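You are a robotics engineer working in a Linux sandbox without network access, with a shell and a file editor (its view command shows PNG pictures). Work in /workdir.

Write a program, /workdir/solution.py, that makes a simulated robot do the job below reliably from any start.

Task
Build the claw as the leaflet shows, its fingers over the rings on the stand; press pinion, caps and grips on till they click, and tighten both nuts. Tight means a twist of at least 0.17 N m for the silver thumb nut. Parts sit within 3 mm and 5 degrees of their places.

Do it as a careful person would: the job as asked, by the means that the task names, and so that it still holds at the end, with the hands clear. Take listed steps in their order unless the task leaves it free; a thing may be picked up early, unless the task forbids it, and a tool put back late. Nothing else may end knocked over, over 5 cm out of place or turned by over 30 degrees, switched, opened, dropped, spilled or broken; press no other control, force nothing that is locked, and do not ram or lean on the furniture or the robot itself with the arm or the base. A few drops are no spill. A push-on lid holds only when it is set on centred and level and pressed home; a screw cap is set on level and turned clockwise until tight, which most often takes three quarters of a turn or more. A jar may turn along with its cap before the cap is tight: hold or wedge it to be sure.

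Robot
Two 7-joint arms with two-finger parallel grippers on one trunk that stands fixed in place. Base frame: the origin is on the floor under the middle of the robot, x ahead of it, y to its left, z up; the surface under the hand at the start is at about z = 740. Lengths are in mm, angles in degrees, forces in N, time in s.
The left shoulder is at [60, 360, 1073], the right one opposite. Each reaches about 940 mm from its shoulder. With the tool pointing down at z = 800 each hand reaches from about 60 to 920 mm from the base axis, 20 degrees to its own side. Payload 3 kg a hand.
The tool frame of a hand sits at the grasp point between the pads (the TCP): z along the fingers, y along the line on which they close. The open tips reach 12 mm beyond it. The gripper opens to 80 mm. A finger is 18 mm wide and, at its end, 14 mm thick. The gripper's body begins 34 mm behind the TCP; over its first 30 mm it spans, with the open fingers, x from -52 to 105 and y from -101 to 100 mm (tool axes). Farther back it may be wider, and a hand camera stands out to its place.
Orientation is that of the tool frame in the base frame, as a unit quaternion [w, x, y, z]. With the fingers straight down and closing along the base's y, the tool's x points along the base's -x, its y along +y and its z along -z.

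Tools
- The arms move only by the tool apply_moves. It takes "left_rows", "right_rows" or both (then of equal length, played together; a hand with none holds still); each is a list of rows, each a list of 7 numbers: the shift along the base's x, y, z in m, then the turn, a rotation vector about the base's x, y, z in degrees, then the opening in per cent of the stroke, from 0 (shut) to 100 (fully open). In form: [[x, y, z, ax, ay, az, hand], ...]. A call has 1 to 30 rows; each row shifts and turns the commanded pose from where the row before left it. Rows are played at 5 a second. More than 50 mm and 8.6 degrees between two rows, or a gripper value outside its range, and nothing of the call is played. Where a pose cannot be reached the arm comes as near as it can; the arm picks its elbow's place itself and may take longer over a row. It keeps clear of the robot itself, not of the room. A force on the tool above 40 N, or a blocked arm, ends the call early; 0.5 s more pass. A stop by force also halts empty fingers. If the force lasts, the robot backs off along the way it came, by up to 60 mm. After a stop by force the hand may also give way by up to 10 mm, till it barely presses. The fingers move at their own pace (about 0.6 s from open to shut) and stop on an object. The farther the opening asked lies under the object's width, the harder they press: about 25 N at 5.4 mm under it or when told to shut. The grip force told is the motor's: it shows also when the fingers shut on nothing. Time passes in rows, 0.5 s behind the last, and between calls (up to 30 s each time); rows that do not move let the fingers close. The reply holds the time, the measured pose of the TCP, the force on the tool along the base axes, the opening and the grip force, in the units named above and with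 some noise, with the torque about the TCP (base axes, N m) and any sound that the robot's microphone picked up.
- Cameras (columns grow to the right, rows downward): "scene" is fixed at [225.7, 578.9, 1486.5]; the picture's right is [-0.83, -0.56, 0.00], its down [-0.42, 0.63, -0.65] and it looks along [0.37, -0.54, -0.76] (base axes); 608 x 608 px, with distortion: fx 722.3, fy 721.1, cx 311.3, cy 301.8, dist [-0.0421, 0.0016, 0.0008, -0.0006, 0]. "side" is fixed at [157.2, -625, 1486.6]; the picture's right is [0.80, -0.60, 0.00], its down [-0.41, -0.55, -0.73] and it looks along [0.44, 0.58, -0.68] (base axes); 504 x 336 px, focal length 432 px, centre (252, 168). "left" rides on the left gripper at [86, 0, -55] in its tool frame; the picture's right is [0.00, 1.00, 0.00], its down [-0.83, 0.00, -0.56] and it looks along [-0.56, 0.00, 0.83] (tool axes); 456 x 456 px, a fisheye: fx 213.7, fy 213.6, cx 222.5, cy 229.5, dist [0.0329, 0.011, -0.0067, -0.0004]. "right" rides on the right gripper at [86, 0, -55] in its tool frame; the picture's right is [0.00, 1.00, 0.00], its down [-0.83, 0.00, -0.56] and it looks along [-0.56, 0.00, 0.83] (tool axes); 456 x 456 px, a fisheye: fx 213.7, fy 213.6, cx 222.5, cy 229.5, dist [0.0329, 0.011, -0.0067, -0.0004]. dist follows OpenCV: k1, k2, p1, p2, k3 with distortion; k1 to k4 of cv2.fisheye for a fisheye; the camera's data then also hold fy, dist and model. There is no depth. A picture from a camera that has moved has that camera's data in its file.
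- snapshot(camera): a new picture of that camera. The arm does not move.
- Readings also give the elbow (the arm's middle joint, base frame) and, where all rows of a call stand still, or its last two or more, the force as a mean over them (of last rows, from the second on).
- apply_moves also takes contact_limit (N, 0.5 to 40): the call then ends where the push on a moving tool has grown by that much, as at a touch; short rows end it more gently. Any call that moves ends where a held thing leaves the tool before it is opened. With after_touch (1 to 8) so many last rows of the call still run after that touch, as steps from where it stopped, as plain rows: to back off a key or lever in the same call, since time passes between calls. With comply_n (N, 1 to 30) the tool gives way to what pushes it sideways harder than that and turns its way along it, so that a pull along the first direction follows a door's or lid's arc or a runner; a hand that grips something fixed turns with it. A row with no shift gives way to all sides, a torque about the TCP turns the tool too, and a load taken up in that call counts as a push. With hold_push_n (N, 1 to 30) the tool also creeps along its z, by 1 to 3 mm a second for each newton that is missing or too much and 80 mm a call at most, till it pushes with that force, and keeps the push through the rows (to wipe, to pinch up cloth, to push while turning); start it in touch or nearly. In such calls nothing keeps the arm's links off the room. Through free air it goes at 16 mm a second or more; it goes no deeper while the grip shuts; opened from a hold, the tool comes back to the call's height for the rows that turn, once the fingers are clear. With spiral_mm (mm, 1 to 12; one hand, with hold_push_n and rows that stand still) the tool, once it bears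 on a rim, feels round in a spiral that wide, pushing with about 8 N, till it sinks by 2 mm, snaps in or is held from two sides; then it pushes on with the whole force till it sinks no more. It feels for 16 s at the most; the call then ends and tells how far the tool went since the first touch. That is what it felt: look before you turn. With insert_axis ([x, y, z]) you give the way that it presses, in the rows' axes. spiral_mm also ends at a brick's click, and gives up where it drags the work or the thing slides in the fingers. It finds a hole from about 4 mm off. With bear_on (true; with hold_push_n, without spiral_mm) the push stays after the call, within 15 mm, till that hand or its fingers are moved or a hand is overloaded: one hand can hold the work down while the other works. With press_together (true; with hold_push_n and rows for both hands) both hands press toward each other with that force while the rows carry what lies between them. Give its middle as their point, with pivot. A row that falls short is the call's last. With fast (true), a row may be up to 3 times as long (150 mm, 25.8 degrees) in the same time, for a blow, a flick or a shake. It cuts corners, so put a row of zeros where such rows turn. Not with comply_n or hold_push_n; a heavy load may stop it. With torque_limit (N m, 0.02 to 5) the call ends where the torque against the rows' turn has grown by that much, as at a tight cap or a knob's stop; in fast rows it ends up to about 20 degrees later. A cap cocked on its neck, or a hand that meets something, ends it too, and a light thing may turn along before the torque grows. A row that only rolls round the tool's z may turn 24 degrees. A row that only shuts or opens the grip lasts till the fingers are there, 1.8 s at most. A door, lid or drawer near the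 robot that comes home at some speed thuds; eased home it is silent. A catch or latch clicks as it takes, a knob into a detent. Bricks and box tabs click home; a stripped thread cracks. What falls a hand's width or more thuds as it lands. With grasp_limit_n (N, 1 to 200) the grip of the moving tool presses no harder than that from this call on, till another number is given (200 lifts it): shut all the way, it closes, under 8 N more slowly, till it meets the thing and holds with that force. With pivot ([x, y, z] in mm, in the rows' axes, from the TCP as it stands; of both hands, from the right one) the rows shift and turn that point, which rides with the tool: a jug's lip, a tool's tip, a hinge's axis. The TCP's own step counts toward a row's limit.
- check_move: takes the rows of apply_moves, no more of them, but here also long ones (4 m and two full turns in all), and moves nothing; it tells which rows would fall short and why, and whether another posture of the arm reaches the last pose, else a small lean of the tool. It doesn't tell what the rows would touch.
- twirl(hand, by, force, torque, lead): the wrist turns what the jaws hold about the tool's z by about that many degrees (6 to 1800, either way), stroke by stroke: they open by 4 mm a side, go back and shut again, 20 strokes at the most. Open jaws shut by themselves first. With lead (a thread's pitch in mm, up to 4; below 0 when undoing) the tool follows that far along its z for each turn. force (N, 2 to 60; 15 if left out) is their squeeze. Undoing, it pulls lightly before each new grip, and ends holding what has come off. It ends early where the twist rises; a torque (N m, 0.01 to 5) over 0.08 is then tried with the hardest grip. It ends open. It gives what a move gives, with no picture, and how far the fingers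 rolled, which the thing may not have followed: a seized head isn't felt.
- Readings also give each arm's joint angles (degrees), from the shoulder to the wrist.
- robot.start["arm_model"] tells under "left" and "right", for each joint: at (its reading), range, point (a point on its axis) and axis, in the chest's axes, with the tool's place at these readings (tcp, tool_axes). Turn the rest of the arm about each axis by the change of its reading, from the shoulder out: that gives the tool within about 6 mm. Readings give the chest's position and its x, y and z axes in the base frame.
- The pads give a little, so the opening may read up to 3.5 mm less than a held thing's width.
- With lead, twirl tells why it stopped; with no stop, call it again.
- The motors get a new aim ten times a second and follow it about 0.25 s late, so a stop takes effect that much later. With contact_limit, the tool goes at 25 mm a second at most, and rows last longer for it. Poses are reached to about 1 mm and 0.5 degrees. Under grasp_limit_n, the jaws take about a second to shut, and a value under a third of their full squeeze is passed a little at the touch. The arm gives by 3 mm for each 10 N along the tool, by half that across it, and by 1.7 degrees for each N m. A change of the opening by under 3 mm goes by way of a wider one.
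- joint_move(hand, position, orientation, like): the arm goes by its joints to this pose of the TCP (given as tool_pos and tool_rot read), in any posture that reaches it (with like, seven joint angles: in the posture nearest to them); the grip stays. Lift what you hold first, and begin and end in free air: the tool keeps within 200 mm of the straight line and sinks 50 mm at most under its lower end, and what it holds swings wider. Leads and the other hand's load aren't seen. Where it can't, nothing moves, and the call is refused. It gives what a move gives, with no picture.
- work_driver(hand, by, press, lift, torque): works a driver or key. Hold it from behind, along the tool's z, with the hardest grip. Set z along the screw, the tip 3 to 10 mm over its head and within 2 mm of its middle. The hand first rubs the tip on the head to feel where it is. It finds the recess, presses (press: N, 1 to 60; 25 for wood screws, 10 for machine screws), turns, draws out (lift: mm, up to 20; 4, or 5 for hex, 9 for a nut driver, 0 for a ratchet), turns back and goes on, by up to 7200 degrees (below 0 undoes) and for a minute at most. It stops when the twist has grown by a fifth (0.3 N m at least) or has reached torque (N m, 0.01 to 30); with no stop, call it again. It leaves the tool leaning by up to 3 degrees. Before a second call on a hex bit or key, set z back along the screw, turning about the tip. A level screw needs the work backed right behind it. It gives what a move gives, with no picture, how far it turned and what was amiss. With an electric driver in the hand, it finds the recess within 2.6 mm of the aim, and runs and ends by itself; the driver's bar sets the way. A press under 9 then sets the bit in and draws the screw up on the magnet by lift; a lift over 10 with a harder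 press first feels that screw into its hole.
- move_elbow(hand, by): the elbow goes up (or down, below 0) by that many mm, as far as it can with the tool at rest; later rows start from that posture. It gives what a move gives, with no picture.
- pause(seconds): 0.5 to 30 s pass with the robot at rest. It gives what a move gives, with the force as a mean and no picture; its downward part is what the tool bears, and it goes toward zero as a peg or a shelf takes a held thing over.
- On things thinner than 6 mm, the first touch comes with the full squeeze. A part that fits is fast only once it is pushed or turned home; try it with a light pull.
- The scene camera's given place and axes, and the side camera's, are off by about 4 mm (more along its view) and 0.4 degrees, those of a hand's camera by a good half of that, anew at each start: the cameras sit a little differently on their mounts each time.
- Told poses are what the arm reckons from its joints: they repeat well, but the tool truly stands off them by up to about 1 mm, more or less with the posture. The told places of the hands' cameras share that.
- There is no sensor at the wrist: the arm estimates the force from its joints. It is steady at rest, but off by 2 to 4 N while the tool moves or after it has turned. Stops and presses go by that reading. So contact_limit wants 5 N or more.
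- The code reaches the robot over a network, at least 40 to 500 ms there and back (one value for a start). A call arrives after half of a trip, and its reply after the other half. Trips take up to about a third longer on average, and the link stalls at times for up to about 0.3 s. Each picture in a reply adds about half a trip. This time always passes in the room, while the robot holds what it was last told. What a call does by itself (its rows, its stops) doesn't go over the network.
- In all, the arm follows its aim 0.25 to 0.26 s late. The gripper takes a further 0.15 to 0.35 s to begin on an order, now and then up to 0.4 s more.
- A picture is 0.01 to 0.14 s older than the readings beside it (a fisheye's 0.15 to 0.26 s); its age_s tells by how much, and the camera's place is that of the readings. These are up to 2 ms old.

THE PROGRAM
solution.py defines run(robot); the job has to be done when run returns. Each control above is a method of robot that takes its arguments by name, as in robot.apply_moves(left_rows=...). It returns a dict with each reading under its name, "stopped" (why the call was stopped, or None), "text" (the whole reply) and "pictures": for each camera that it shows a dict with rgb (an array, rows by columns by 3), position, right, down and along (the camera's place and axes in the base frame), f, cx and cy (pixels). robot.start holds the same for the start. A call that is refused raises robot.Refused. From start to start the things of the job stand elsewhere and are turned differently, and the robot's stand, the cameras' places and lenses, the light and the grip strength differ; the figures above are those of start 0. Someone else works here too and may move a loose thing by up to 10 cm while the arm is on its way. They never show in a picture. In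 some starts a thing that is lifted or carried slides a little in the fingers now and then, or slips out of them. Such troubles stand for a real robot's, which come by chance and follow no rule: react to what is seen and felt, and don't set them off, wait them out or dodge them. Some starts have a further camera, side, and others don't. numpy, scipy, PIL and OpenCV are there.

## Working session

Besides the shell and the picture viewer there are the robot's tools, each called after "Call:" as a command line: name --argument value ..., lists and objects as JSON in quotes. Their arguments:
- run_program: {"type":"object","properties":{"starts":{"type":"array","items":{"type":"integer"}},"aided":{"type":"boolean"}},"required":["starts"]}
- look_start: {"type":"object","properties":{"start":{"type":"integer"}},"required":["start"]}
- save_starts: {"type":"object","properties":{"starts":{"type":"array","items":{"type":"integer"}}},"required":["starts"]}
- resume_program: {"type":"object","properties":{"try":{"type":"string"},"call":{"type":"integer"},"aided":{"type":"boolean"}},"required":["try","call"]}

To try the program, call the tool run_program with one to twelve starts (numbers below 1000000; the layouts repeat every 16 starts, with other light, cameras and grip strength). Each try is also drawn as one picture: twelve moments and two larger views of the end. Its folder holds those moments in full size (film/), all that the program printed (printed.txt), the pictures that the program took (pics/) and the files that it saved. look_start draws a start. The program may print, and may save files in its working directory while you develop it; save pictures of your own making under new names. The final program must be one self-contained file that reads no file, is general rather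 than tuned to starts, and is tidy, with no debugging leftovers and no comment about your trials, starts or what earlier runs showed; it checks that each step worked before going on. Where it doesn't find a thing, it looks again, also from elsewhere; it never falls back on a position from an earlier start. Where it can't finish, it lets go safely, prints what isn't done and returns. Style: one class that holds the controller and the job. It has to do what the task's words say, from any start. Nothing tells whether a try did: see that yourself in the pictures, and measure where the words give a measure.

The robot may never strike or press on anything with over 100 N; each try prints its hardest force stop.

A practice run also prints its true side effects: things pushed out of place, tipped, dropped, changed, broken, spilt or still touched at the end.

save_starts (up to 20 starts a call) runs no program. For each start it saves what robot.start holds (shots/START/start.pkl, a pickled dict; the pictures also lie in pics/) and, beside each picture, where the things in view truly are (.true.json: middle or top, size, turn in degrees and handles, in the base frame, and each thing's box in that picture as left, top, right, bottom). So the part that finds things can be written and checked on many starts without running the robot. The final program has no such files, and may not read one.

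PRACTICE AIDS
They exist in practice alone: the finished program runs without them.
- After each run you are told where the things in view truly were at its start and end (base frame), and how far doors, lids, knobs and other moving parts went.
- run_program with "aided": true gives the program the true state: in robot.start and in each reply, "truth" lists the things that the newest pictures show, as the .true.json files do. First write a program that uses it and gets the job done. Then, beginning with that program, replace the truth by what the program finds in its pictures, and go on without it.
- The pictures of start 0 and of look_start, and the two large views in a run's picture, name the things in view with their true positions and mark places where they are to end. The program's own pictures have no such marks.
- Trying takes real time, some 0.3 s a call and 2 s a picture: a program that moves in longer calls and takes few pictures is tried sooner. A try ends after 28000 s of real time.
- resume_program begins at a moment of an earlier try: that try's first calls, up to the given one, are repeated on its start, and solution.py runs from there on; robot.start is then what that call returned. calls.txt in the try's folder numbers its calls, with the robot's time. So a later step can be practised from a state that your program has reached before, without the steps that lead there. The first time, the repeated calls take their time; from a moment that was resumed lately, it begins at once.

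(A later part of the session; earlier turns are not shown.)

```bash
cd /workdir && sed -n 961,1420p solution.py
```

```text
def find_tumbled(views, relief, kind, point, known):
    """All that may be this part at any slant near a point: it is laid over patches of its colour, then onto edges."""
    shape, random = SHAPES[kind], np.random.default_rng(0)
    images = [patches(view, kind, known) for view in views]

    def coloured(points):
        return np.mean([(sample(image, pixels(view, points)) > -0.1) & in_sight(view, points)
                        for view, image in zip(views, images)], 0)

    def fit(middle):
        place = middle @ pose(roll=180 * (kind in TWO_FACED and lean(middle) > 90)) @ pose(*-shape.centre)
        place = search(views, shape, [place], np.mgrid[-3:4, -3:4, -6:7].reshape(3, -1).T)[0][1]
        place = refine(views, shape, place, (2, 2, 2, 8, 8, 8), frame=middle)[0]
        part, points = fit_part(views, kind, place, [place], 1), apply(place, shape.points)
        likely = (0.8 - lean(place) / 2500) * (1 if points[:, 2].min() > TABLE - 3 else 0.5)
        part.score = part.share * likely * min(1.4 * coloured(apply(place, core_of(kind))[None]).mean(), 1) ** 2
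        return part

    def refit(part, change):
        return fit(part.place @ pose(*shape.centre) @ change)

    spots = random.uniform((-135, -135, 2), (135, 135, 85), (400, 400, 3)) + (*point[:2], TABLE)
    spots = spots[(coloured(spots) > 0.6) & (spots[..., 2] > relief[cells_of(spots)])]
    if not len(spots):
        return []
    middles = wander(views, images, relief, shape, random.choice(spots, 2000), random)
    found = [fit(middle) for middle in islice(middles, 10)]
    found += [refit(part, pose(roll=roll)) for part in found[:1] + best_of(found, 2) for roll in range(30, 360, 30)]
    for _ in range(20):
        found.append(refit(*best_of(found, 1), twist(random.normal(0, (1, 1, 1, 8, 8, 5)))))
    return found


def best_of(parts, count):
    return sorted(parts, key=lambda part: -part.score)[:count]


def middle_of(part):
    return apply(part.place, SHAPES[part.kind].centre)


def hidden(part, tool, things):
    """Whether these things hide much of a part from the camera of a hand at this pose."""
    points, eye = apply(part.place, SHAPES[part.kind].points[::11]), (tool @ MOUNT)[:3, 3]
    behind = [covered(shape, apply(inverse(place), points), apply(inverse(place), eye), -1) for shape, place in things]
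    return np.any(behind, 0).mean() > 0.4


def showing(views, part, things):
    """The score of a part in those of the pictures that show its place well; 1 where none does."""
    middle = middle_of(part)
    close = [view for view in nearest(views, middle, 3)
             if unit(view.camera[:3, 3] - middle)[2] > 0.65 and not hidden(part, view.tool, things)]
    return max((fit_part([view], part.kind, part.rest, [part.place], 2.5).score for view in close), default=1)


def solids(parts, frame=np.eye(4)):
    return [(SHAPES[part.kind], frame @ part.place) for part in parts]


# ---------------------------------------------------------------- the arms

HANDS = {'left': 1, 'right': -1}
DOWN = pose(pitch=180)
MOUNT = pose(85.6, 0, -54.7, pitch=-34.25) @ pose(yaw=90)


def pointing(x, y, z, yaw=0.0, tilt=0.0):
    """A tool pose: fingers down, the camera toward the robot at yaw 0, and lowered by the tilt."""
    return pose(x, y, z, yaw, -tilt) @ DOWN


def raised(tool, by):
    return pose(z=by) @ tool


def shoulder(hand):
    return np.array([60, 360 * HANDS[hand], 1073])


def coordinates(hand, tool):
    """A tool pose as position, lean (a level rotation vector) and yaw, the yaw unwound as the wrist's joint has it."""
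    axis = tool[:3, 2]
    tip = np.r_[unit(np.array([axis[1], -axis[0]])) * np.degrees(np.arccos(np.clip(-axis[2], -1, 1))), 0]
    middle = mid_yaw(hand, tool)
    yaw = heading(twist(np.r_[0, 0, 0, -tip]) @ tool @ DOWN)
    return np.r_[tool[:3, 3], tip[:2], middle + wrap(yaw - middle)]


def from_coordinates(values):
    return twist(np.r_[values[:5], 0]) @ pose(yaw=values[5]) @ DOWN


def bearing(hand, tool):
    x, y, _ = apply(tool, (0, 0, -207)) - shoulder(hand)
    return np.degrees(np.arctan2(y, x))


def mid_yaw(hand, tool):
    """The yaw at which the wrist is in the middle of its roll."""
    return bearing(hand, tool) - 45 * HANDS[hand]


def wrist_roll(hand, tool):
    return coordinates(hand, tool)[5] - mid_yaw(hand, tool)


def spare_reach(hand, tool):
    """How much farther the arm could stretch at this pose."""
    x, y, z = (shoulder(hand) - tool[:3, 3]) @ tool[:3, :3]
    return 719 - np.hypot(np.hypot(x, y) - 88, z + 207)


def block(x0, x1, y0, y1, z0, z1, step):
    """Points on the faces of a box."""
    ticks = [np.linspace(low, high, int(abs(high - low) / step) + 2) for low, high in ((x0, x1), (y0, y1), (z0, z1))]
    points = np.stack(np.meshgrid(*ticks, indexing='ij'), -1)
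    skin = np.ones(points.shape[:3], bool)
    skin[1:-1, 1:-1, 1:-1] = False
    return points[skin]


JAW = np.vstack([block(-9, 9, 0, 14, -4.5, 12, 3)] + [block(-11, 11, out - 10, out, z - 2, z, 3.5)
                                                      for z, out in ((-8, 17), (-13, 21), (-19, 26), (-27, 28))])
PALM = np.vstack([block(-30, 23, -106, 106, -64, -31, 6), block(-55, -27, -20, 20, -64, -39, 6),
                  block(20, 111, -20, 20, -80, -44, 6), block(-45, 45, -100, 100, -100, -70, 20)])
WRIST = 60 * unit(block(-1, 1, -1, 1, -1, 0, 0.25))


def clearance(hand, tool, things, width=70, margin=10, spare=0.5):
    """The least distance from the table and from things of a hand whose jaws shut by the margin onto this width."""
    wrist = np.r_[88 * unit(apply(inverse(tool), shoulder(hand))[:2]), -207]
    palm = np.vstack([apply(tool, PALM), WRIST + apply(tool, wrist)])
    height = palm[:, 2].min() - TABLE + 1
    if height < 0:
        return height
    jaw = JAW * (1 + (spare - 0.5) / 9, 1, 1)
    jaw[:, 1] += width / 2 + np.interp(JAW[:, 1], (0, 14), (1.7, margin / 2 + spare))
    return min(height, gap(np.vstack([apply(tool, jaw), apply(tool, jaw * (1, -1, 1)), palm]), things))


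def strain(hand, tool):
    """A cost that grows toward the ends of the arm's reach and roll, on the far side, and as the wrist straightens."""
    stretch, across = spare_reach(hand, tool), max(-apply(tool, [(0, 0, 0), (0, 0, -207)])[:, 1] * HANDS[hand])
    if stretch < 2 or across > 220:
        return np.inf
    roll = abs(wrist_roll(hand, tool))
    if roll > 156:
        return np.inf
    outward = np.degrees(np.arcsin(tool[:2, 2] @ polar(1, bearing(hand, tool))))
    return (max(25 - stretch, 0) ** 2 / 50 + roll / 80 + max(roll - 124, 0) / 6 + max(across - 60, 0) / 30
            + max(outward - 20, 0) ** 2 / 40)


def in_reach(hand, tool):
    """The pose drawn toward the shoulder as far as the arm needs it."""
    return pose(*polar(min(spare_reach(hand, tool) - 15, 0), bearing(hand, tool))) @ tool


def settling(kind, ups):
    """A cost for a part to tip from each of these ways up (in its axes) into each resting pose, upright being best."""
    if PERIODS[kind] < 180:
        ups = np.c_[-np.hypot(ups[:, 0], ups[:, 1]), np.zeros(len(ups)), ups[:, 2]]
    resting = np.array(RESTS[kind])[:, 2, :3]
    return np.degrees(np.arccos(np.clip(ups @ resting.T, -1, 1)) + np.arccos(np.clip(resting[:, 2], -1, 1)) / 1.7)


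def grasps(kind, place, fitting):
    """The ways to take a part that lies at this place, for fitting it or just for moving it.

    Each is (cost, tool, width, aside); with aside, the tool stands that far off and one jaw sweeps the part in.
    """
    upright = lean(place) < 4
    floor = apply(place, SHAPES[kind].points)[:, 2].min()
    ups = np.array([pointing(0, 0, 0, 0, tilt)[2, :3] for tilt in range(-45, 26, 5)])
    for spot in HOLDS[kind]:
        if fitting and (spot.cost is None or not upright):
            continue
        x, y, z = apply(place, (spot.x, spot.y, (spot.low + spot.high) / 2))
        low = max(place[2, 3] + spot.low, TABLE + 0.4) if upright else max(floor + 1.3, z - 6)
        top = place[2, 3] + spot.high if upright else z + 4
        if spot.yaw is not None:
            across = (place @ pose(yaw=spot.yaw, roll=spot.roll))[:3, 1]
            yaws = np.degrees(np.arctan2(-across[0], across[1])) + np.array([0, 180] if abs(across[2]) < 0.5 else [])
        elif abs(place[2, 2]) > 0.85:
            yaws = heading(place) + np.arange(0, 360, 12 if fitting else 6)
        else:
            yaws, top = np.degrees(np.arctan2(place[1, 2], place[0, 2])) + np.array([0, 180]), z
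        off_centre = np.hypot(*(SHAPES[kind].centre[:2] - (spot.x, spot.y)))
        own = spot.cost if fitting else off_centre / 6 + 15 * (spot.width < 8)
        tilts = [0] if fitting and kind == 'nut' else range(-50, 51, 5)
        stances = list(product([0] if fitting else (0, -6, 6, -12, 12), (0, 2.2, 3.5, 6), [0]))
        if not fitting and off_centre < 9:
            stances += product([0], [1.2], np.array([-1, -0.5, 0.5, 1]) * (70 - spot.width) / 2)
        for tilt, (roll, up, aside) in product(tilts, stances):
            slant = abs(np.sin(np.radians(roll)))
            lost = up + slant * (spot.width + 16)
            bite = top - low - lost
            corner = 12 * np.cos(np.radians(tilt)) + 9 * abs(np.sin(np.radians(tilt))) + slant * (spot.width / 2 + 17)
            cost = own + abs(tilt) / 4 + tilt / 10 + tilt ** 2 / 100 + 12 * lost / max(bite, 1) + abs(aside)
            for back, yaw in enumerate(yaws if bite > (4 if fitting else 2.3) else ()):
                tool = pose(x, y, low + up + corner, yaw, -tilt, roll) @ pose(y=aside - roll / 5.7) @ DOWN
                if fitting:
                    crooked = 4 * (back and PERIODS[kind] == 360)
                else:
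                    held = tool[:3, :3].T @ place[:3, :3]
                    crooked = 30 * abs(held[1, 2]) + (1 + lean(place) / 90) * settling(kind, ups @ held).min()
                yield cost + crooked, tool, spot.width, aside


# Ways for the jaws to stand round a part, the tightest last: cost, margin, room to spare and the clearance due.
TAKING = [(0, 10, 2.5, 0.9), (1, 6, 2.5, 0.9), (5, 3.6, 2.5, 0.9),
          (8, 6, 0.5, 0.9), (12, 3.6, 0.5, 0.9), (80, 3.6, 0.5, -0.5)]
LEAVING = [(0, 10, 0.5, 0.9), (2, 6, 0.5, 0.9), (6, 3.6, 0.5, 0.9)]
BRUSHING = [(2, 2.4, 0.5, -1.5)]
# The heights from which the hand looks at a part before it takes it.
LOOKS = 65, 22


def room(hand, tool, width, things, choices):
    """The cost and the opening with which the jaws are clear of things round a part of this width."""
    def clear(choice):
        return clearance(hand, tool, things, width, *choice[1:3]) > choice[3]

    if not clear(choices[-1]):
        return np.inf, None
    cost, margin, _, _ = next(filter(clear, choices))
    return cost, width + margin


def alike(tool, other):
    """Whether two tool poses put the jaws in much the same place."""
    return np.linalg.norm(apply(tool - other, (0, 0, 10))) < 6 and abs(tool[:3, 1] @ other[:3, 1]) > 0.9


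def slides(part, shift, things):
    """Whether a part can be pushed along by this shift without meeting any of the things."""
    points = apply(raised(part.place, 1.5), SHAPES[part.kind].points)
    return gap(np.vstack([points + share * shift for share in np.linspace(0, 1, 12)]), things) > 1


def plan_carry(part, goals, around, there, focus, misses):
    """The cheapest way to take a part from among the things around it and, with goals, to set it at one of them."""
    best = SimpleNamespace(part=part, cost=np.inf)
    ways = sorted(grasps(part.kind, part.place, bool(goals)), key=lambda item: item[0])
    for (own, tool, width, aside), hand in product(ways, HANDS):
        if own >= best.cost:
            break
        cost = own + strain(hand, tool) + 15 * sum(alike(tool, miss) for miss in misses)
        if cost >= best.cost:
            continue
        grasp = inverse(part.place) @ tool
        affordable = [choice for choice in TAKING if cost + choice[0] < best.cost]
        extra, opening = room(hand, tool, width + 2 * abs(aside), around + solids([part]), affordable)
        if not opening or aside and not slides(part, 2 * aside * tool[:3, 1], around):
            continue
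        extra += 8 * sum(hidden(part, raised(tool, height), there) for height in LOOKS)
        plan = dict(part=part, hand=hand, grasp=grasp, width=width, aside=aside, opening=opening)
        if not goals and cost + extra < best.cost:
            best = SimpleNamespace(**plan, cost=cost + extra)
        for turn, goal in goals.items():
            end = goal @ grasp
            total = cost + extra + strain(hand, end) + np.linalg.norm((end @ MOUNT)[:2, 3] - focus[:2]) / 60
            if total < best.cost:
                more, release = room(hand, end, width, there, LEAVING + BRUSHING * (part.kind == 'servo'))
                if total + more < best.cost:
                    best = SimpleNamespace(**plan, cost=total + more, turn=turn, release=release)
    return best


def plan_rest(hand, kind, held, opening, spot, yaw):
    """The tool pose that lays a held part at this spot, as upright as it can and at about this yaw, and its place."""
    points = apply(held, SHAPES[kind].points)
    hull = np.vstack([points, JAW + (0, opening / 2, 1), PALM])
    found = []
    for turn, tilt in product(range(0, 360, 15), np.arange(-50, 51, 2.5)):
        tool = pointing(0, 0, 0, turn, tilt)
        x, y, _ = spot - apply(tool @ held, SHAPES[kind].centre)
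        tool = pose(x, y, TABLE - apply(tool, hull)[:, 2].min()) @ tool
        fall = apply(tool, points)[:, 2].min() - TABLE
        askew = abs(wrap(heading(tool @ held) - yaw, max(PERIODS[kind], 1)))
        outward = tool[:2, 2] @ polar(1, bearing(hand, tool))
        bounce = 2 * fall + (16 * fall / np.ptp(SHAPES[kind].points, axis=0).max()) ** 2
        costs = settling(kind, (tool @ held)[2:3, :3])[0] + bounce + askew / 20 + 5 * outward + strain(hand, tool)
        found.append((costs.min(), tool, RESTS[kind][costs.argmin()]))
    _, tool, rest = min(found, key=lambda item: item[0])
    if PERIODS[kind] < 180 and lean(rest) > 1:
        return tool, pose(*spot, heading(tool @ held @ pose(pitch=-90))) @ rest
    return tool, pose(*spot, heading(tool @ held @ inverse(rest))) @ rest


def plan_reach(place, yaws, things, width):
    """The hand and the tool pose that most easily bring the fingertips to this place, at one of these yaws."""
    found = []
    for hand, yaw, tilt in product(HANDS, yaws, range(-36, 37, 9)):
        tool = raised(place @ pointing(0, 0, 0, yaw, tilt) @ pose(z=-12), abs(tilt) / 6)
        cramped = max(-clearance(hand, tool, things, width), 0)
        found.append((abs(tilt) / 3 + strain(hand, tool) + 10 * cramped, hand, tool))
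    return min(found, key=lambda item: item[0])[1:]


# ---------------------------------------------------------------- the job

TRANSIT = DECK + 75
DRAW = 40
TRIES = 16
# The wrist's turn in one stroke, and how far a nut sinks for each degree.
STROKE, LEAD = 240, 0.8 / 360
# The twist in N m asked of a nut, well over the 0.17 due as it reads roughly, and less each time that the jaws slip.
TWISTS = np.linspace(0.38, 0.22, 10)
# The share of a thing's outline that has to show for it to count as seen.
SEEN = 0.28
# The scores from which something on the table is surely a part, and from which it is worth a closer look.
SURE, FAINT = 0.33, 0.15
# Where the left hand stops to look at the table, with the right one 480 mm beside it.
SWEEPS = [[(505, 360), (645, 360), (780, 360), (780, 120), (645, 120), (505, 120)],
          [(x, y) for y, row in ((120, 1), (300, -1), (480, 1)) for x in (430, 575, 720)[::row]]]


class Setback(Exception):
    """A step did not go as planned."""


class ClawBuilder:
    """Drives the two arms and builds the claw with them."""

    def __init__(self, robot):
        self.robot = robot
        self.readings = dict(robot.start)
        self.mount = dict.fromkeys(HANDS, MOUNT)
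        self.offset = dict.fromkeys(HANDS, np.zeros(3))
        self.opening = {hand: self.width(hand) for hand in HANDS}
        self.push = dict.fromkeys(HANDS, 0.0)
        self.wood = {}
        self.stand = self.wall = self.leaflet = self.carry = None
        self.trays, self.loose, self.built, self.misses, self.doubts = [], [], [], [], []
        self.clicked = self.drawn = self.stirred = self.done = False

    # ------------------------------------------------------------ readings and moves

    def call(self, control, **arguments):
        try:
            reply = getattr(self.robot, control)(**arguments)
        except self.robot.Refused as refusal:
            raise Setback(f'{control} was refused: {refusal}') from refusal
        self.readings.update(reply)
        self.clicked |= 'snap' in str(reply.get('heard'))
        return reply

    def tool(self, hand):
        matrix = pose(*self.readings[hand + '_tool_pos'] + self.offset[hand])
        matrix[:3, :3] = Rotation.from_quat(np.roll(self.readings[hand + '_tool_rot'], -1)).as_matrix()
        return matrix

    def width(self, hand):
        return self.readings[hand + '_gripper_width']

    def row(self, hand, shift=(0, 0, 0), turn=(0, 0, 0)):
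        return np.r_[np.divide(shift, 1000), turn, np.clip(self.opening[hand] / 0.8, 0, 100)].tolist()

    def rows(self, hand, here, goal, step=45.0):
        """Rows that lead the tool from one pose to another, and one that lets it come to rest."""
        start, end, rows = coordinates(hand, here), coordinates(hand, goal), []
        count = int(max(np.linalg.norm((end - start)[:3]) / step, np.linalg.norm((end - start)[3:]) / 8)) + 1
        for values in np.linspace(start, end, count + 1)[1:]:
            there = from_coordinates(values)
            turn = untwist(there @ inverse(here))[3:]
            parts = int(np.linalg.norm(turn) / 8.55) + 1
            rows += [self.row(hand, (there - here)[:3, 3] / parts, turn / parts)] * parts
            here = there
        return rows + [self.row(hand)]

    def play(self, rows, **options):
        """Plays each hand's rows together; returns whether a limit that was asked for ended them."""
        count = max(map(len, rows.values()))
        rows = {hand + '_rows': own + [self.row(hand)] * (count - len(own)) for hand, own in rows.items()}
        for first in range(0, count, 30):
            batch = {name: own[first:first + 30] for name, own in rows.items()}
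            reply = self.call('apply_moves', **batch, **options)
            if reply['stopped'] or 'out of reach' in reply['text']:
                break
        if reply['stopped'] and 'asked' not in reply['stopped']:
            raise Setback(reply['stopped'])
        return bool(reply['stopped'])

    def move(self, hand, *goals, step=45.0, rest=2, **options):
        """Leads the tool through the goals, taking back the push that the last move has left."""
        starts, self.push[hand] = (raised(self.tool(hand), -self.push[hand]),) + goals, 0.0
        rows = [row for here, goal in zip(starts, goals) for row in self.rows(hand, here, goal, step)]
        return self.play({hand: rows + [self.row(hand)] * rest}, **options)

    def sink(self, hand, goal, step=2.5):
        """Lowers the tool to the goal, or till it bears on something; returns how far it stays above the goal."""
        while True:
            before = self.tool(hand)[2, 3]
            stopped = self.move(hand, goal, step=step, rest=1, contact_limit=14)
            above = self.tool(hand)[2, 3] - goal[2, 3]
            if not stopped or above < 1 or before - self.tool(hand)[2, 3] < 1:
                self.push[hand] = above if above > 0.7 and not stopped else 0.0
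                return above
            goal = raised(self.tool(hand), -above)

    def steer(self, hand, goal, height, share=0.6):
        """A pose at this height over the goal. It mends just a share of the tool's miss, as short moves overshoot."""
        return pose(*(raised(goal, height) - self.tool(hand))[:3, 3] * (share, share, 1)) @ self.tool(hand)

    def roll(self, hand, by, shift=(0, 0, 0), step=23.0, **options):
        """Turns the upright tool about its own axis, clockwise below 0."""
        count = int(abs(by) / step) + 1
        rows = [self.row(hand, np.divide(shift, count), (0, 0, by / count))] * count
        return self.play({hand: rows + [self.row(hand)] * 2}, **options)

    def jaws(self, hand, opening, squeeze=200):
        self.opening[hand] = opening
        self.play({hand: [self.row(hand)] * 2}, grasp_limit_n=squeeze)

    def let_go(self, hand, opening=0.0):
        """Eases the push, opens the jaws and lifts them clear."""
        self.carry = None
        if self.push[hand] > 1.3:
            self.move(hand, raised(self.tool(hand), -0.5), rest=0)
        self.jaws(hand, max(opening, self.width(hand) + 3.3))
        self.move(hand, raised(self.tool(hand), 12), raised(self.tool(hand), 45), step=12)

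    def travel(self, hand, goal):
        """Goes over all things on the table to the goal, once the other hand has made room."""
        self.park(*HANDS.keys() - {hand})
        self.raise_elbow(hand)
        self.move(hand, *self.way(hand, goal))
        if np.abs(untwist(inverse(goal) @ self.tool(hand))).max() > 4:
            raise Setback(f'the {hand} hand fell short of its goal')

    def way(self, hand, goal):
        """Poses that lead up, across and down to the goal, clear of the leaflet."""
        up, over = (raised(tool, max(TRANSIT - tool[2, 3], 0)) for tool in (self.tool(hand), goal))
        between = map(from_coordinates, np.linspace(coordinates(hand, up), coordinates(hand, over), 16))
        if not self.leaflet or min(clearance(hand, raised(tool, -20), [self.leaflet]) for tool in between) > 5:
            return [up, over, goal]
        back = [pose(min(self.leaflet[1][0, 3] - 110 - tool[0, 3], 0)) @ tool for tool in (up, over)]
        return [up, *back, over, goal]

    def park(self, hand):
        goal = pointing(480, 400 * HANDS[hand], 1000)
        if distance(goal, self.tool(hand)) > 60:
            self.raise_elbow(hand)
            self.move(hand, *self.way(hand, goal)[:-1], rest=0)

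    def raise_elbow(self, hand):
        """Lifts an elbow that has begun to sink to the side, where the forearm would sweep the room."""
        if abs(self.readings[hand + '_joint angles'][2]) > 25:
            with suppress(Setback):
                self.call('move_elbow', hand=hand, by=300)

    def unwind(self, hand):
        """Gives an arm whose shoulder or wrist has wound itself up its first posture back."""
        joints, goal = np.abs(self.readings[hand + '_joint angles']), pointing(600, 130 * HANDS[hand], 1000)
        if joints[2] > 80 or joints[4] > 125:
            with suppress(Setback):
                self.travel(hand, goal)
            with suppress(Setback):
```

```bash
cd /workdir && sed -n 1421,1750p solution.py
```

```text
                self.call('joint_move', hand=hand, position=goal[:3, 3].tolist(), orientation=[0, 0, 1, 0],
                          like=list(self.robot.start[hand + '_joint angles']))

    # ------------------------------------------------------------ looking over the table

    def look(self, hand):
        lens = self.call('snapshot', camera=hand)['pictures'][hand]
        rgb, tool = lens['rgb'].astype(np.float32), self.tool(hand)
        return SimpleNamespace(rgb=rgb, grain=grain(rgb, 0.02), lens=lens, hand=hand, tool=tool,
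                               camera=tool @ self.mount[hand], width=self.width(hand), wood=self.wood.get(hand))

    def sweep(self, stops):
        """Pictures of the whole table from both hands."""
        views = []
        for hand in HANDS:
            self.park(hand)
            if not self.carry:
                self.opening[hand] = 80
        for x, y in stops:
            goals = {'left': pointing(x, y, TABLE + 195), 'right': pointing(x, y - 480, TABLE + 195)}
            self.play({hand: self.rows(hand, self.tool(hand), goals[hand]) + [self.row(hand)] * 2 for hand in HANDS})
            views += [self.look(hand) for hand in HANDS]
        return views

    def overlooks(self, hand):
        """Close pictures of the stand from three sides, each taken when it is asked for."""
        for yaw in (0, -80, -160):
            self.opening[hand] = 80
            self.travel(hand, in_reach(hand, self.stand @ pointing(70 + 0.42 * yaw, 0, 76, yaw * HANDS[hand])))
            yield self.look(hand)

    def calibrate(self, hand, views):
        """Finds the camera's mount from the jaws and from the stand seen from three sides; corrects the views."""
        close, mount = list(self.overlooks(hand)), self.mount[hand]
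        for _ in range(2):
            mount, stand = tune_mount(close, fit_mount(views + close, mount), self.stand)
        if hand == 'left':
            self.stand = raised(stand, DECK - stand[2, 3])
        shift = (self.stand - stand)[:3, 3]
        self.mount[hand], self.offset[hand] = mount, self.offset[hand] + shift
        for view in views:
            view.tool = pose(*shift) @ view.tool
            view.camera = view.tool @ mount

    def survey(self):
        """Calibrates both cameras and finds everything on the table."""
        views = []
        for stops in SWEEPS:
            views += self.sweep(stops)
            whiten(views)
            own = {hand: [view for view in views if view.hand == hand] for hand in HANDS}
            for hand in HANDS:
                self.mount[hand], self.wood[hand] = fit_mount(own[hand], MOUNT), own[hand][0].wood
            for view in views:
                view.camera = view.tool @ self.mount[view.hand]
            self.stand, share = find_stand(views, find_trays(views))
            if share > SEEN:
                break
        else:
            raise Setback('the stand is not to be seen')
        for hand in HANDS:
            self.calibrate(hand, own[hand])
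        self.trays, self.wall = find_trays(views), (SHAPES['wall'], find_wall(views))
        self.leaflet = SHAPES['easel'], find_leaflet(views, self.stand) @ pose(roll=90)
        self.adopt(find_parts(views, self.relief(), self.missing(), TABLE, upright=True), FAINT)

    def work(self, but=None):
        """The stand and the parts on it."""
        return [(SHAPES['stand'], self.stand)] + solids([part for part in self.built if part is not but], self.stand)

    def relief(self, parts=()):
        relief = relief_of([self.wall] + self.trays + self.work() + solids(parts))
        paint(relief, apply(self.leaflet[1] @ pose(roll=-90), level(box(0, 400, -215, 215), 0)), TABLE + 250)
        return relief

    def missing(self):
        return Counter(kind for kind, _ in LEAFLET[len(self.built):]) - Counter(part.kind for part in self.loose)

    def spot(self, views, *floors):
        """All that may be a missing part on ground of these heights; one that has left its place is missing too."""
        self.loose = [part for part in self.loose if showing(views, part, self.work()) > FAINT]
        return [part for floor in floors for part in find_parts(views, self.relief(), self.missing(), floor)]

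    def adopt(self, found, due):
        """Adds the likeliest finds to the known loose parts; what was looked at in vain before counts for less."""
        def worth(part):
            same = [other for other in self.doubts
                    if other.kind == part.kind and np.linalg.norm(middle_of(other) - middle_of(part)) < 8]
            return part.score * 0.75 ** sum(1 + (lean(part.place @ inverse(other.place)) < 20) for other in same)

        for part in sorted(found, key=lambda part: -worth(part) * len(SHAPES[part.kind].points) ** 0.25):
            inside = apply(part.place, np.vstack([inside_of(part.kind), core_of(part.kind)]))
            apart = gap(inside, solids(self.loose) + self.work()[1:]) > -1
            if apart and worth(part) > due and part.kind in self.missing():
                self.loose.append(part)

    def look_round(self, hand, point):
        """Pictures of the surroundings of a point."""
        self.opening[hand], views, rightmost = 80, [], self.wall[1][1, 3] + 110
        for x, y in np.clip(point[:2] + [(100, 10), (20, -50), (-10, 45)], (350, rightmost), (780, 600)):
            self.travel(hand, in_reach(hand, pointing(x, y, TABLE + 180)))
            views.append(self.look(hand))
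        return views

    def searches(self, kind, hand, point):
        """Finds from ever more places: round where a hand has lost a part, the table, the stand, and the table anew."""
        def tumbled(near):
            loose, built = ([part for part in parts if COLOURS[part.kind] == COLOURS[kind]]
                            for parts in (self.loose, self.built))
            return find_tumbled(views, self.relief(self.loose), kind, near, solids(loose) + solids(built, self.stand))

        if hand:
            views = self.look_round(hand, point)
            close = [part for part in self.spot(views, TABLE) if np.hypot(*(middle_of(part) - point)[:2]) < 180]
            yield close + tumbled(point)
        yield self.spot(self.sweep(SWEEPS[0]), TABLE)
        views = list(self.overlooks(self.nearer_hand()))
        yield self.spot(views, TABLE + 12, DECK - 1, DECK + 7, DECK + 14) + tumbled(apply(self.stand, (45, 0, 0)))
        yield self.spot(self.sweep(SWEEPS[1]), TABLE)

    def seek(self, kind, hand=None, point=None):
        """Searches till one more part of this kind is surely found; failing that, it makes do with the likeliest."""
        lacking, found = self.missing(), []
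        for wider, more in enumerate(self.searches(kind, hand, point)):
            found += [part for part in more if part.kind == kind]
            self.adopt(more, SURE)
            if self.missing()[kind] < lacking[kind] and (wider or not self.missing() - lacking):
                return
        self.adopt(found, FAINT)

    def find(self, kind):
        """The loose parts of this kind that are still trusted; where there is none, it looks again."""
        def known():
            return [part for part in self.loose if part.kind == kind]

        for part in known():
            if part.score < FAINT:
                self.forget(part)
        if not known():
            self.seek(kind)
        if not known():
            self.doubts = []
            raise Setback(f'no {kind} is to be seen')
        return known()

    def forget(self, part):
        self.loose = [other for other in self.loose if other is not part]
        self.doubts.append(part)

    def nearer_hand(self):
        return 'left' if self.stand[1, 3] > 0 else 'right'

    # ------------------------------------------------------------ looking closely

    def see_loose(self, part, hand, reach, sure):
        """Finds the exact place of a loose part; one that has gone is forgotten and looked for round about.

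        Half the outline will do for a small part that is sure to be just there, as the hand's shadow hides edges.
        """
        if hidden(part, self.tool(hand), self.work()):
            return
        view, places = self.look(hand), lyings(self.relief(), part.kind, part.rest) + [part.place]
        seen = fit_part([view], part.kind, part.rest, places, reach, self.work())
        if part.kind in PLAIN and seen.share < 2 * SEEN:
            rival = fit_overturned(view, part)
            seen = rival if rival.share > max(1.25 * seen.share, 1.3 * SEEN) else seen
        if part.kind in ('cap', 'grip') and seen.share > SEEN and shows_hole(view, seen):
            seen.place = seen.rest = seen.place @ pose(z=SHAPES[part.kind].prisms[-1].high, pitch=180)
        if PERIODS[part.kind] < 180 and lean(part.place) > 9:
            seen.place = seen.place @ pose(yaw=-heading(inverse(part.place) @ seen.place))
        same = distance(part.place, seen.place) < 3.5 and lean(inverse(part.place) @ seen.place) < 9
        sure |= distance(part.place, seen.place) < 1.6
        if seen.share < (SEEN / 2 if sure and same and PERIODS[part.kind] < 180 else SEEN):
            self.forget(part)
            self.seek(part.kind, hand, middle_of(part))
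            raise Setback(f'the {part.kind} is not where it was seen')
        part.place, part.rest, tipped = seen.place, seen.rest, lean(seen.place @ inverse(part.place))
        if not same or tipped > 5:
            part.score = max(1.8 * part.score, seen.score * (seen.score > SURE))
            raise Setback(f'the {part.kind} lies otherwise than it seemed')

    def see_held(self, view):
        """Finds where the carried part sits in the jaws, between which it may have slid and tipped."""
        kind, held = self.carry.part.kind, self.carry.held
        seen, share = fit_held(view, kind, held)
        if share < 0.7 * SEEN or abs(view.width + 1 - self.carry.width) > 2.5:
            raise Setback(f'the {kind} has shifted in the jaws')
        return seen

    def see_stand(self, view, others=()):
        """Finds the exact place of the stand; if it has been moved far, it is looked for on the whole table."""
        shape, others = SHAPES['stand'], self.work()[1:] + list(others)
        for shifts, yaws, due in (([0], [0], 1.3 * SEEN), ((-9, 0, 9), range(-6, 7), SEEN)):
            places = [self.stand @ pose(x, y, 0, yaw) for x, y, yaw in product(shifts, shifts, yaws)]
            starts = self.stand, search([view], shape, places, lattice(4.5, 0.5), others)[0][1]
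            fits = [refine([view], shape, start, (2, 2, 0.3, 0, 0, 1), others, raised(start, DECK - start[2, 3]))
                    for start in starts]
            place, share = max(fits, key=lambda fit: fit[1])
            if share > due:
                self.stand = place
                return
        place, share = find_stand(self.sweep(SWEEPS[0]), self.trays)
        if share > SEEN:
            self.stand = place
        raise Setback('the stand is not where it was')

    def see_built(self, view, part, others=()):
        """Finds how a part on the stand lies within its play; returns the share of its outline that shows, or 0."""
        (shift, rise, turn), shape = PLAY[part.kind], SHAPES[part.kind]
        others = self.work(part)[1:] + list(others)
        for reach, due in ((5, SEEN), (30, 1.5 * SEEN))[:1 if self.carry else 2]:
            places = [self.stand @ place for place in leeway(part, reach)]
            start = search([view], shape, places, lattice(2 * shift, 0.5), others)[0][1]
            prior = min(places, key=lambda place: np.linalg.norm(untwist(inverse(place) @ start)))
            seen, share = refine([view], shape, start, (shift, shift, rise, 0, 0, turn), others, prior)
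            if share > due:
                part.place = inverse(self.stand) @ seen
                return share
        return 0

    def see_seated(self, view, part):
        """Whether a part is on its seat. A bare pin looks like a cap, and a fallen bar may lie just beside its pins."""
        share = self.see_built(view, part)
        if part.kind == 'cap':
            return share > 0 and colour_match([view], 'cap', self.stand @ part.place) > 0.3
        if part.kind in BARS + FINGERS and self.stirred:
            return share > 1.8 * SEEN and distance(part.place, part.seat) < 6
        return share > 0

    # ------------------------------------------------------------ carrying

    def plan(self, part, seat=None):
        """The best way to carry a part to its seat or, without one, just to take it."""
        period = PERIODS[part.kind] or 15
        goals = {} if seat is None else {turn: self.stand @ seat @ pose(yaw=turn) for turn in range(0, 360, period)}
        there = [self.leaflet] + self.work()
        near = [other for other in self.loose if other is not part and distance(other.place, part.place) < 260]
        around = there + [self.wall] + self.trays + solids(near)
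        return plan_carry(part, goals, around, there, apply(self.stand, (60, 0, 0)), self.misses)

    def pick(self, plan):
        """Looks at the part from two heights, takes it and lifts it. Each try that fails halves the trust in it."""
        part = plan.part
        sure, part.score = part.score > SURE, part.score / 2
        if plan.cost == np.inf or part.moves > 8:
            raise Setback(f'the jaws find no good hold on the {part.kind}')
        hand = plan.hand
        self.unwind(hand)
        self.opening[hand] = plan.opening
        self.misses.append(part.place @ plan.grasp)
        self.travel(hand, raised(part.place @ plan.grasp, LOOKS[0]))
        self.misses.pop()
        self.see_loose(part, hand, 6, sure)
        self.move(hand, raised(part.place @ plan.grasp, LOOKS[1]), step=20)
        self.see_loose(part, hand, 2, sure=True)
        goal = part.place @ plan.grasp
        self.misses.append(goal)
        if self.sink(hand, goal, 5) > 2:
            self.move(hand, raised(self.tool(hand), 45), step=12)
            self.adopt(self.spot(self.look_round(hand, middle_of(part)), TABLE), SURE)
            raise Setback(f'the jaws met something beside the {part.kind}')
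        if plan.aside or lean(part.place) > 9:
            self.jaws(hand, 0, squeeze=6)
        self.jaws(hand, 0)
        x, _, z = (inverse(self.tool(hand)) @ goal)[:3, 3]
        if abs(self.width(hand) + 1 - plan.width) > 2.5:
            raise Setback(f'the jaws did not shut on the {part.kind}')
        self.misses.pop()
        self.loose = [other for other in self.loose if other is not part]
        self.carry, plan.held = plan, pose(x, plan.aside, z) @ inverse(plan.grasp)
        self.move(hand, raised(self.tool(hand), 25), step=10, rest=0)

    def free_spot(self, kind):
        """A spot of bare table within both hands' reach that has room for this part and the hand."""
        relief, side = self.relief(self.loose), HANDS[self.carry.hand]
        for tool in self.misses:
            relief[cells_of(tool[:3, 3])] = DECK
        radius = np.linalg.norm((SHAPES[kind].points - SHAPES[kind].centre)[:, :2], axis=1).max()
        spots = level(np.mgrid[390:601:5, -150:301:5].reshape(2, -1).T * (1, side), TABLE)
        bare, low = (ndimage.distance_transform_edt(relief < TABLE + rise)[cells_of(spots)] for rise in (1, 30))
        away = np.linalg.norm(spots - (470, 20 * side, TABLE), axis=1)
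        return spots[np.argmax(np.minimum(bare - radius, 35) + np.minimum(low - radius, 120) / 2 - away / 20)]

    def put_down(self):
        """Lays the carried part on a free spot, from where it can be taken anew."""
        hand, part, held, width = self.carry.hand, self.carry.part, self.carry.held, self.carry.width
        seat = next(seat for kind, seat in LEAFLET[len(self.built):] if kind == part.kind)
        goal, place = plan_rest(hand, part.kind, held, width, self.free_spot(part.kind), heading(self.stand @ seat))
        self.misses.append(goal)
        self.travel(hand, raised(goal, 40))
        if self.sink(hand, raised(goal, 3), 5) > 4:
            raise Setback(f'the {part.kind} met something on its way down')
        self.sink(hand, goal, 1)
        self.misses.pop()
        self.let_go(hand, width + 10)
        part.place, part.rest, part.moves, part.score = place, place, part.moves + 1, 1.0
        self.loose.append(part)

    def draw_near(self):
        """Draws the stand a little closer by its rear stud, between the trays; parts in its way are moved first."""
        foot = level(SHAPES['stand'].prisms[1].points, -44)
        goal = max((self.stand @ pose(*polar(-DRAW, angle)) for angle in (0, -10, 10, -20, 20)),
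                   key=lambda place: min(gap(apply(place, foot), self.trays), 4))
        for part in list(self.loose):
            if gap(apply(part.place, SHAPES[part.kind].points), [(SHAPES['stand'], goal)]) < 9:
                self.pick(self.plan(part))
                self.put_down()
        hand = self.nearer_hand()
        grasp = pointing(STUDS[0], 0, 28.5 if self.built else 15, -90 * HANDS[hand])
        opening = self.opening[hand] = 32 if self.built else 16
        self.travel(hand, raised(self.stand @ grasp, 35))
        self.see_stand(self.look(hand))
        if self.sink(hand, self.stand @ grasp, 5) > 2:
            raise Setback('the jaws met something beside the stud')
        self.jaws(hand, 0)
        self.drawn = True
        self.move(hand, goal @ grasp, step=4)
        self.stand = goal
        self.let_go(hand, opening)
        self.see_stand(self.look(hand))

    # ------------------------------------------------------------ fitting

    def side(self, seat):
        """The parts on the same half of the claw as this seat, by their kind's last word."""
        return {part.kind.split()[-1]: part for part in self.built if side_of(part.seat) == side_of(seat)}

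    def aim(self, kind, seat):
        """The seat as the play of the parts under and beside it has left it."""
        side = self.side(seat)
```

```bash
cd /workdir && sed -n 1751,2006p solution.py
```

```text
        moved = {name: part.place @ inverse(part.seat) for name, part in side.items()}
        if kind == 'arm' and self.built[-1].kind == 'arm':
            return seat @ pose(yaw=-swing(self.built[-1]) / 2)
        if kind == 'pinion':
            return pose(*apply(moved['servo'], seat[:3, 3]), heading(seat) - 1.8 * swing(side['arm']))
        if kind in ('cap', 'grip'):
            return moved['finger'] @ seat
        if kind in FINGERS:
            due = np.array([apply(side[name].seat, (50, 0, 0)) for name in BARS])
            pins = np.array([apply(side[name].place, (50, 0, 0)) for name in BARS])
            turn = np.degrees(np.cross(unit(due[1] - due[0]), unit(pins[1] - pins[0]))[2])
            return pose(*pins.mean(0), turn) @ pose(*-due.mean(0)) @ seat
        return seat

    def sight(self, seat):
        """Looks at the carried part and its seat; returns the place that it is due in and its place in the tool."""
        carry = self.carry
        view, kind = self.look(carry.hand), carry.part.kind
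        held = self.see_held(view)
        others = [(SHAPES[kind], view.tool @ held)]
        self.see_stand(view, others)
        for part in self.built:
            if part.kind in SUPPORTS.get(kind, ()) and (kind == 'arm' or side_of(part.seat) == side_of(seat)):
                self.see_built(view, part, others)
        place = self.stand @ self.aim(kind, seat) @ pose(yaw=carry.turn)
        if clearance(carry.hand, place @ inverse(held), [self.leaflet] + self.work(), carry.width, 1) < -2:
            raise Setback(f'the {kind} has slid too far in the jaws')
        return place, held

    def insert(self, seat):
        """Lowers the carried part onto its seat; where it bears on something instead, it is tried a little aside."""
        hand, kind = self.carry.hand, self.carry.part.kind
        entry, self.clicked = ENTRIES[kind] - RELEASES[kind], False
        self.travel(hand, raised(self.stand @ seat @ pose(yaw=self.carry.turn) @ inverse(self.carry.held), entry + 20))
        for forth, across, yaw in FEELS:
            place, held = self.sight(seat)
            ahead, aside = unit((place @ inverse(held))[:3, :2].T * (1, 1, 0))
            home = pose(*forth * ahead + across * aside) @ place @ pose(yaw=yaw * TURNS.get(kind, 0)) @ inverse(held)
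            self.move(hand, raised(home, entry + 7), step=5)
            self.move(hand, self.steer(hand, home, entry + 1.5), step=3, rest=1)
            above = self.sink(hand, self.steer(hand, home, max(entry - 4, 0)), 2)
            if above < 1.5:
                for depth in (2, 3.5, 5, 7) if kind in PRESSED else (2 if kind == 'nut' else 0.3,):
                    if not self.clicked:
                        above = self.sink(hand, self.steer(hand, home, -depth, 0)) - depth
                if self.clicked or above < 2.5:
                    return
            self.move(hand, self.steer(hand, home, entry + 2, 0), raised(home, entry + 20), step=6)
        raise Setback(f'the {kind} does not go onto its place')

    def add(self, kind, seat):
        """Takes a part of this kind and puts it on its seat. One that lies badly is laid down elsewhere first."""
        part = min(self.find(kind), key=lambda part: (part.score < SURE, distance(self.stand @ seat, part.place)))
        release = raised(seat, RELEASES[kind])
        plan = self.plan(part, release)
        while plan.cost > (1e3 if part.moves else 20) or middle_of(part)[2] > DECK:
            plan = self.plan(part)
            x, y, z = apply(inverse(self.stand), middle_of(part))
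            behind = x > 100 and abs(y) < 160 and z < -30
            if plan.cost > 35 and behind and not self.drawn and (part.score > SURE or lean(part.place) < 4):
                self.draw_near()
                plan = self.plan(part)
            self.pick(plan)
            self.put_down()
            plan = self.plan(part, release)
        if kind in FINGERS or self.stirred:
            self.line_up()
            plan = self.plan(part, release)
        self.pick(plan)
        self.insert(release)
        self.count_in(seat, self.clicked)
        if kind == 'nut':
            turn = np.clip(wrist_roll(plan.hand, self.tool(plan.hand)) + 150, 0, 90)
            part.rise -= LEAD * turn
            self.roll(plan.hand, -turn, step=8)
        self.let_go(plan.hand, plan.release)

    def count_in(self, seat, clicked=False):
        """Counts the carried part among those on the stand; unless it has clicked, that has yet to be checked."""
        part, hand, self.carry = self.carry.part, self.carry.hand, None
        part.seat, part.hand, part.rise = seat, hand, RELEASES['nut'] * (part.kind == 'nut')
        part.place = self.aim(part.kind, raised(seat, part.rise))
        part.checked, part.fast = clicked, clicked or part.kind not in PRESSED + ('nut',)
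        self.built.append(part)

    def check(self, part):
        """Makes sure that the part last put on is there, from up to four sides; if not, it is sought."""
        seat = self.stand @ part.seat
        close = [self.look(part.hand)] if distance(self.tool(part.hand), seat) < 120 else []
        for view in chain(close, self.overlooks(part.hand)):
            self.see_stand(view)
            part.checked = self.see_seated(view, part)
            if part.checked:
                return
        self.built.pop()
        self.stirred = True
        self.seek(part.kind, part.hand, seat[:3, 3])
        raise Setback(f'the {part.kind} is not in its place')

    def press(self, part):
        """Pushes on a part with the shut jaws till it clicks."""
        part.place = raised(part.place, (part.seat - part.place)[2, 3])
        top = raised(self.stand @ part.place, SHAPES[part.kind].prisms[-1].high)
        hand, tool = plan_reach(top, range(0, 360, 30), [self.leaflet] + self.work(), 0)
        self.opening[hand], self.clicked = 0, False
        self.travel(hand, raised(tool, 20))
        for depth in (2, 5, 8):
            if not self.clicked:
                self.sink(hand, raised(tool, -depth))
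        part.fast = part.checked = self.clicked
        part.hand = hand
        self.let_go(hand)
        if not part.fast:
            raise Setback(f'the {part.kind} does not click')

    def tighten(self, nut):
        """Runs a nut down with a light grip, then twists it with a hard one till it has felt tight three times."""
        hand, axis = nut.hand, self.stand @ nut.seat @ pointing(0, 0, 17.5)
        axis = pointing(*axis[:3, 3], mid_yaw(hand, axis) + STROKE / 2)
        self.opening[hand] = 30
        self.travel(hand, raised(axis, 25))
        nut.checked = False
        if self.sink(hand, self.steer(hand, axis, nut.rise), 5) > 2.5:
            raise Setback('the jaws met something beside the nut')
        while nut.rise > 0.25:
            self.jaws(hand, 0, squeeze=12)
            if abs(self.width(hand) - 24) > 3:
                raise Setback('the jaws did not shut on the nut')
            turn = min((nut.rise - 0.2) / LEAD, STROKE)
            self.roll(hand, -turn, (0, 0, -1.5 * LEAD * turn))
            nut.rise -= LEAD * turn
            self.jaws(hand, 30)
            shift = (self.steer(hand, axis, nut.rise, 0.4) - self.tool(hand))[:3, 3]
            self.roll(hand, STROKE / 2 - wrist_roll(hand, self.tool(hand)), shift)
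        self.jaws(hand, 0)
        felt = []
        while felt.count(True) < 3 and felt.count(False) < len(TWISTS):
            felt.append(self.roll(hand, -20, step=4.5, torque_limit=TWISTS[felt.count(False)]))
        self.jaws(hand, 30)
        self.move(hand, raised(self.tool(hand), 45), step=12)
        self.check(nut)
        nut.rise = max((nut.place - nut.seat)[2, 3], 0)
        nut.fast = felt.count(True) == 3 and nut.rise < 1.2
        if not nut.fast:
            raise Setback('the nut is not tight')

    def straighten(self, part, due):
        """Swings a part of the claw to this angle, by shutting the jaws on it or its pin where that is due."""
        line, height = (0, 25) if part.kind == 'grip' else (35 * side_of(part.seat), 18)
        pivot = part.seat if part.kind in BARS else part.seat @ pose(yaw=line) @ pose(-50)
        pin = raised(pivot @ pose(yaw=due) @ pose(50), height - pivot[2, 3])
        hand, tool = plan_reach(self.stand @ pin, (0, 180), [self.leaflet] + self.work(part), 18)
        end, beyond = inverse(self.stand) @ tool, swing(part) - np.clip(swing(part), due - 3.5, due + 3.5)
        start = pivot @ pose(yaw=beyond) @ inverse(pivot) @ end
        self.opening[hand] = 28
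        self.travel(hand, raised(self.stand @ start, 30))
        self.see_stand(self.look(hand))
        self.move(hand, raised(self.stand @ start, 14), step=6)
        if self.sink(hand, self.steer(hand, self.stand @ start, 0), 4) > 2:
            raise Setback(f'the jaws met something beside the {part.kind}')
        self.jaws(hand, 0, squeeze=6)
        if beyond:
            self.move(hand, self.stand @ end, step=2)
        self.let_go(hand, self.width(hand) + 8)

    def line_up(self):
        """Swings both halves of the claw back to their places; returns how far the worst part stays off."""
        sides, self.stirred = [self.side(pose(y=y)) for y in (1, -1)], False
        parts = [side.get('cap') or side.get('finger') or side['arm'] for side in sides if 'arm' in side]
        parts += [side['link'] for side in sides if 'link' in side and 'finger' not in side]
        parts += [side['grip'] for side in sides if 'grip' in side]
        for mends_left in range(5, -1, -1):
            unseen = parts
            for view in self.overlooks(self.nearer_hand()):
                self.see_stand(view)
                unseen = [part for part in unseen if not self.see_built(view, part)]
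                if not unseen:
                    break
            else:
                raise Setback(f'the {unseen[0].kind} on the stand is not to be seen')
            dues = [(part, swing(self.side(part.seat)['arm']) if part.kind == 'link' else 0) for part in parts]
            off = [(part, due) for part, due in dues if astray(part, due) > (1.05 if part.kind == 'link' else 1.5)]
            if not off or not mends_left:
                return max((astray(part, due) for part, due in dues), default=0)
            self.straighten(*off[0])

    # ------------------------------------------------------------ the course of the job

    def recover(self):
        """Frees the hands after a setback, and looks for a part that one of them has lost."""
        if self.carry:
            hand, kind, self.stirred = self.carry.hand, self.carry.part.kind, True
            due, seat = LEAFLET[len(self.built)]
            self.jaws(hand, 0)
            if self.width(hand) > min(self.carry.width - 3, 6):
                self.unwind(hand)
                self.put_down()
            elif kind == due and distance(self.tool(hand) @ self.carry.held, self.stand @ seat) < 80:
                self.count_in(seat)
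            else:
                self.let_go(hand)
                self.seek(kind, hand, self.tool(hand)[:3, 3])
        for hand in HANDS:
            if not self.opening[hand]:
                self.let_go(hand, self.width(hand) + 6)
            elif self.tool(hand)[2, 3] < DECK + 45:
                self.move(hand, raised(self.tool(hand), 45), step=12)
        for hand in HANDS:
            self.unwind(hand)

    def advance(self):
        """Does the next thing that the job needs."""
        last = self.built[-1] if self.built else None
        if not self.leaflet:
            self.survey()
        elif not (last or self.drawn) and spare_reach(self.nearer_hand(), self.stand @ pointing(STUDS[1], 0, 30)) < 15:
            self.draw_near()
        elif last and not last.checked:
            self.check(last)
        elif last and not last.fast:
            (self.tighten if last.kind == 'nut' else self.press)(last)
        elif len(self.built) < len(LEAFLET):
            self.add(*LEAFLET[len(self.built)])
        elif self.line_up() < 2.3:
            self.done = True
        else:
            raise Setback('the fingers do not stay over the rings')

    def build(self):
        """Works through the leaflet, trying each step again after a setback, and ends with both hands clear."""
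        setbacks, upset = Counter(), None
        while not self.done and setbacks[len(self.built)] < TRIES:
            try:
                if upset:
                    self.recover()
                    upset = None
                self.advance()
            except Setback as setback:
                print(f'Setback: {setback}.')
                setbacks[len(self.built)] += 1
                upset = setback
        if not self.done:
            undone = [part.kind for part in self.built if not part.fast]
            undone += [kind for kind, _ in LEAFLET[len(self.built):]] + ['fingers over the rings']
            print(f'Stopped. Not done: {", ".join(undone)}.')
            with suppress(Setback):
                self.recover()
        for hand in HANDS:
            with suppress(Setback):
                self.park(hand)
        if self.done:
            print('The claw is built.')


def run(robot):
    ClawBuilder(robot).build()
```

```bash
cd /workdir && cp solution.py dev/final_v9.py && md5sum solution.py
```

```text
5f2da86f11f094bada57e438d149687c  solution.py
```

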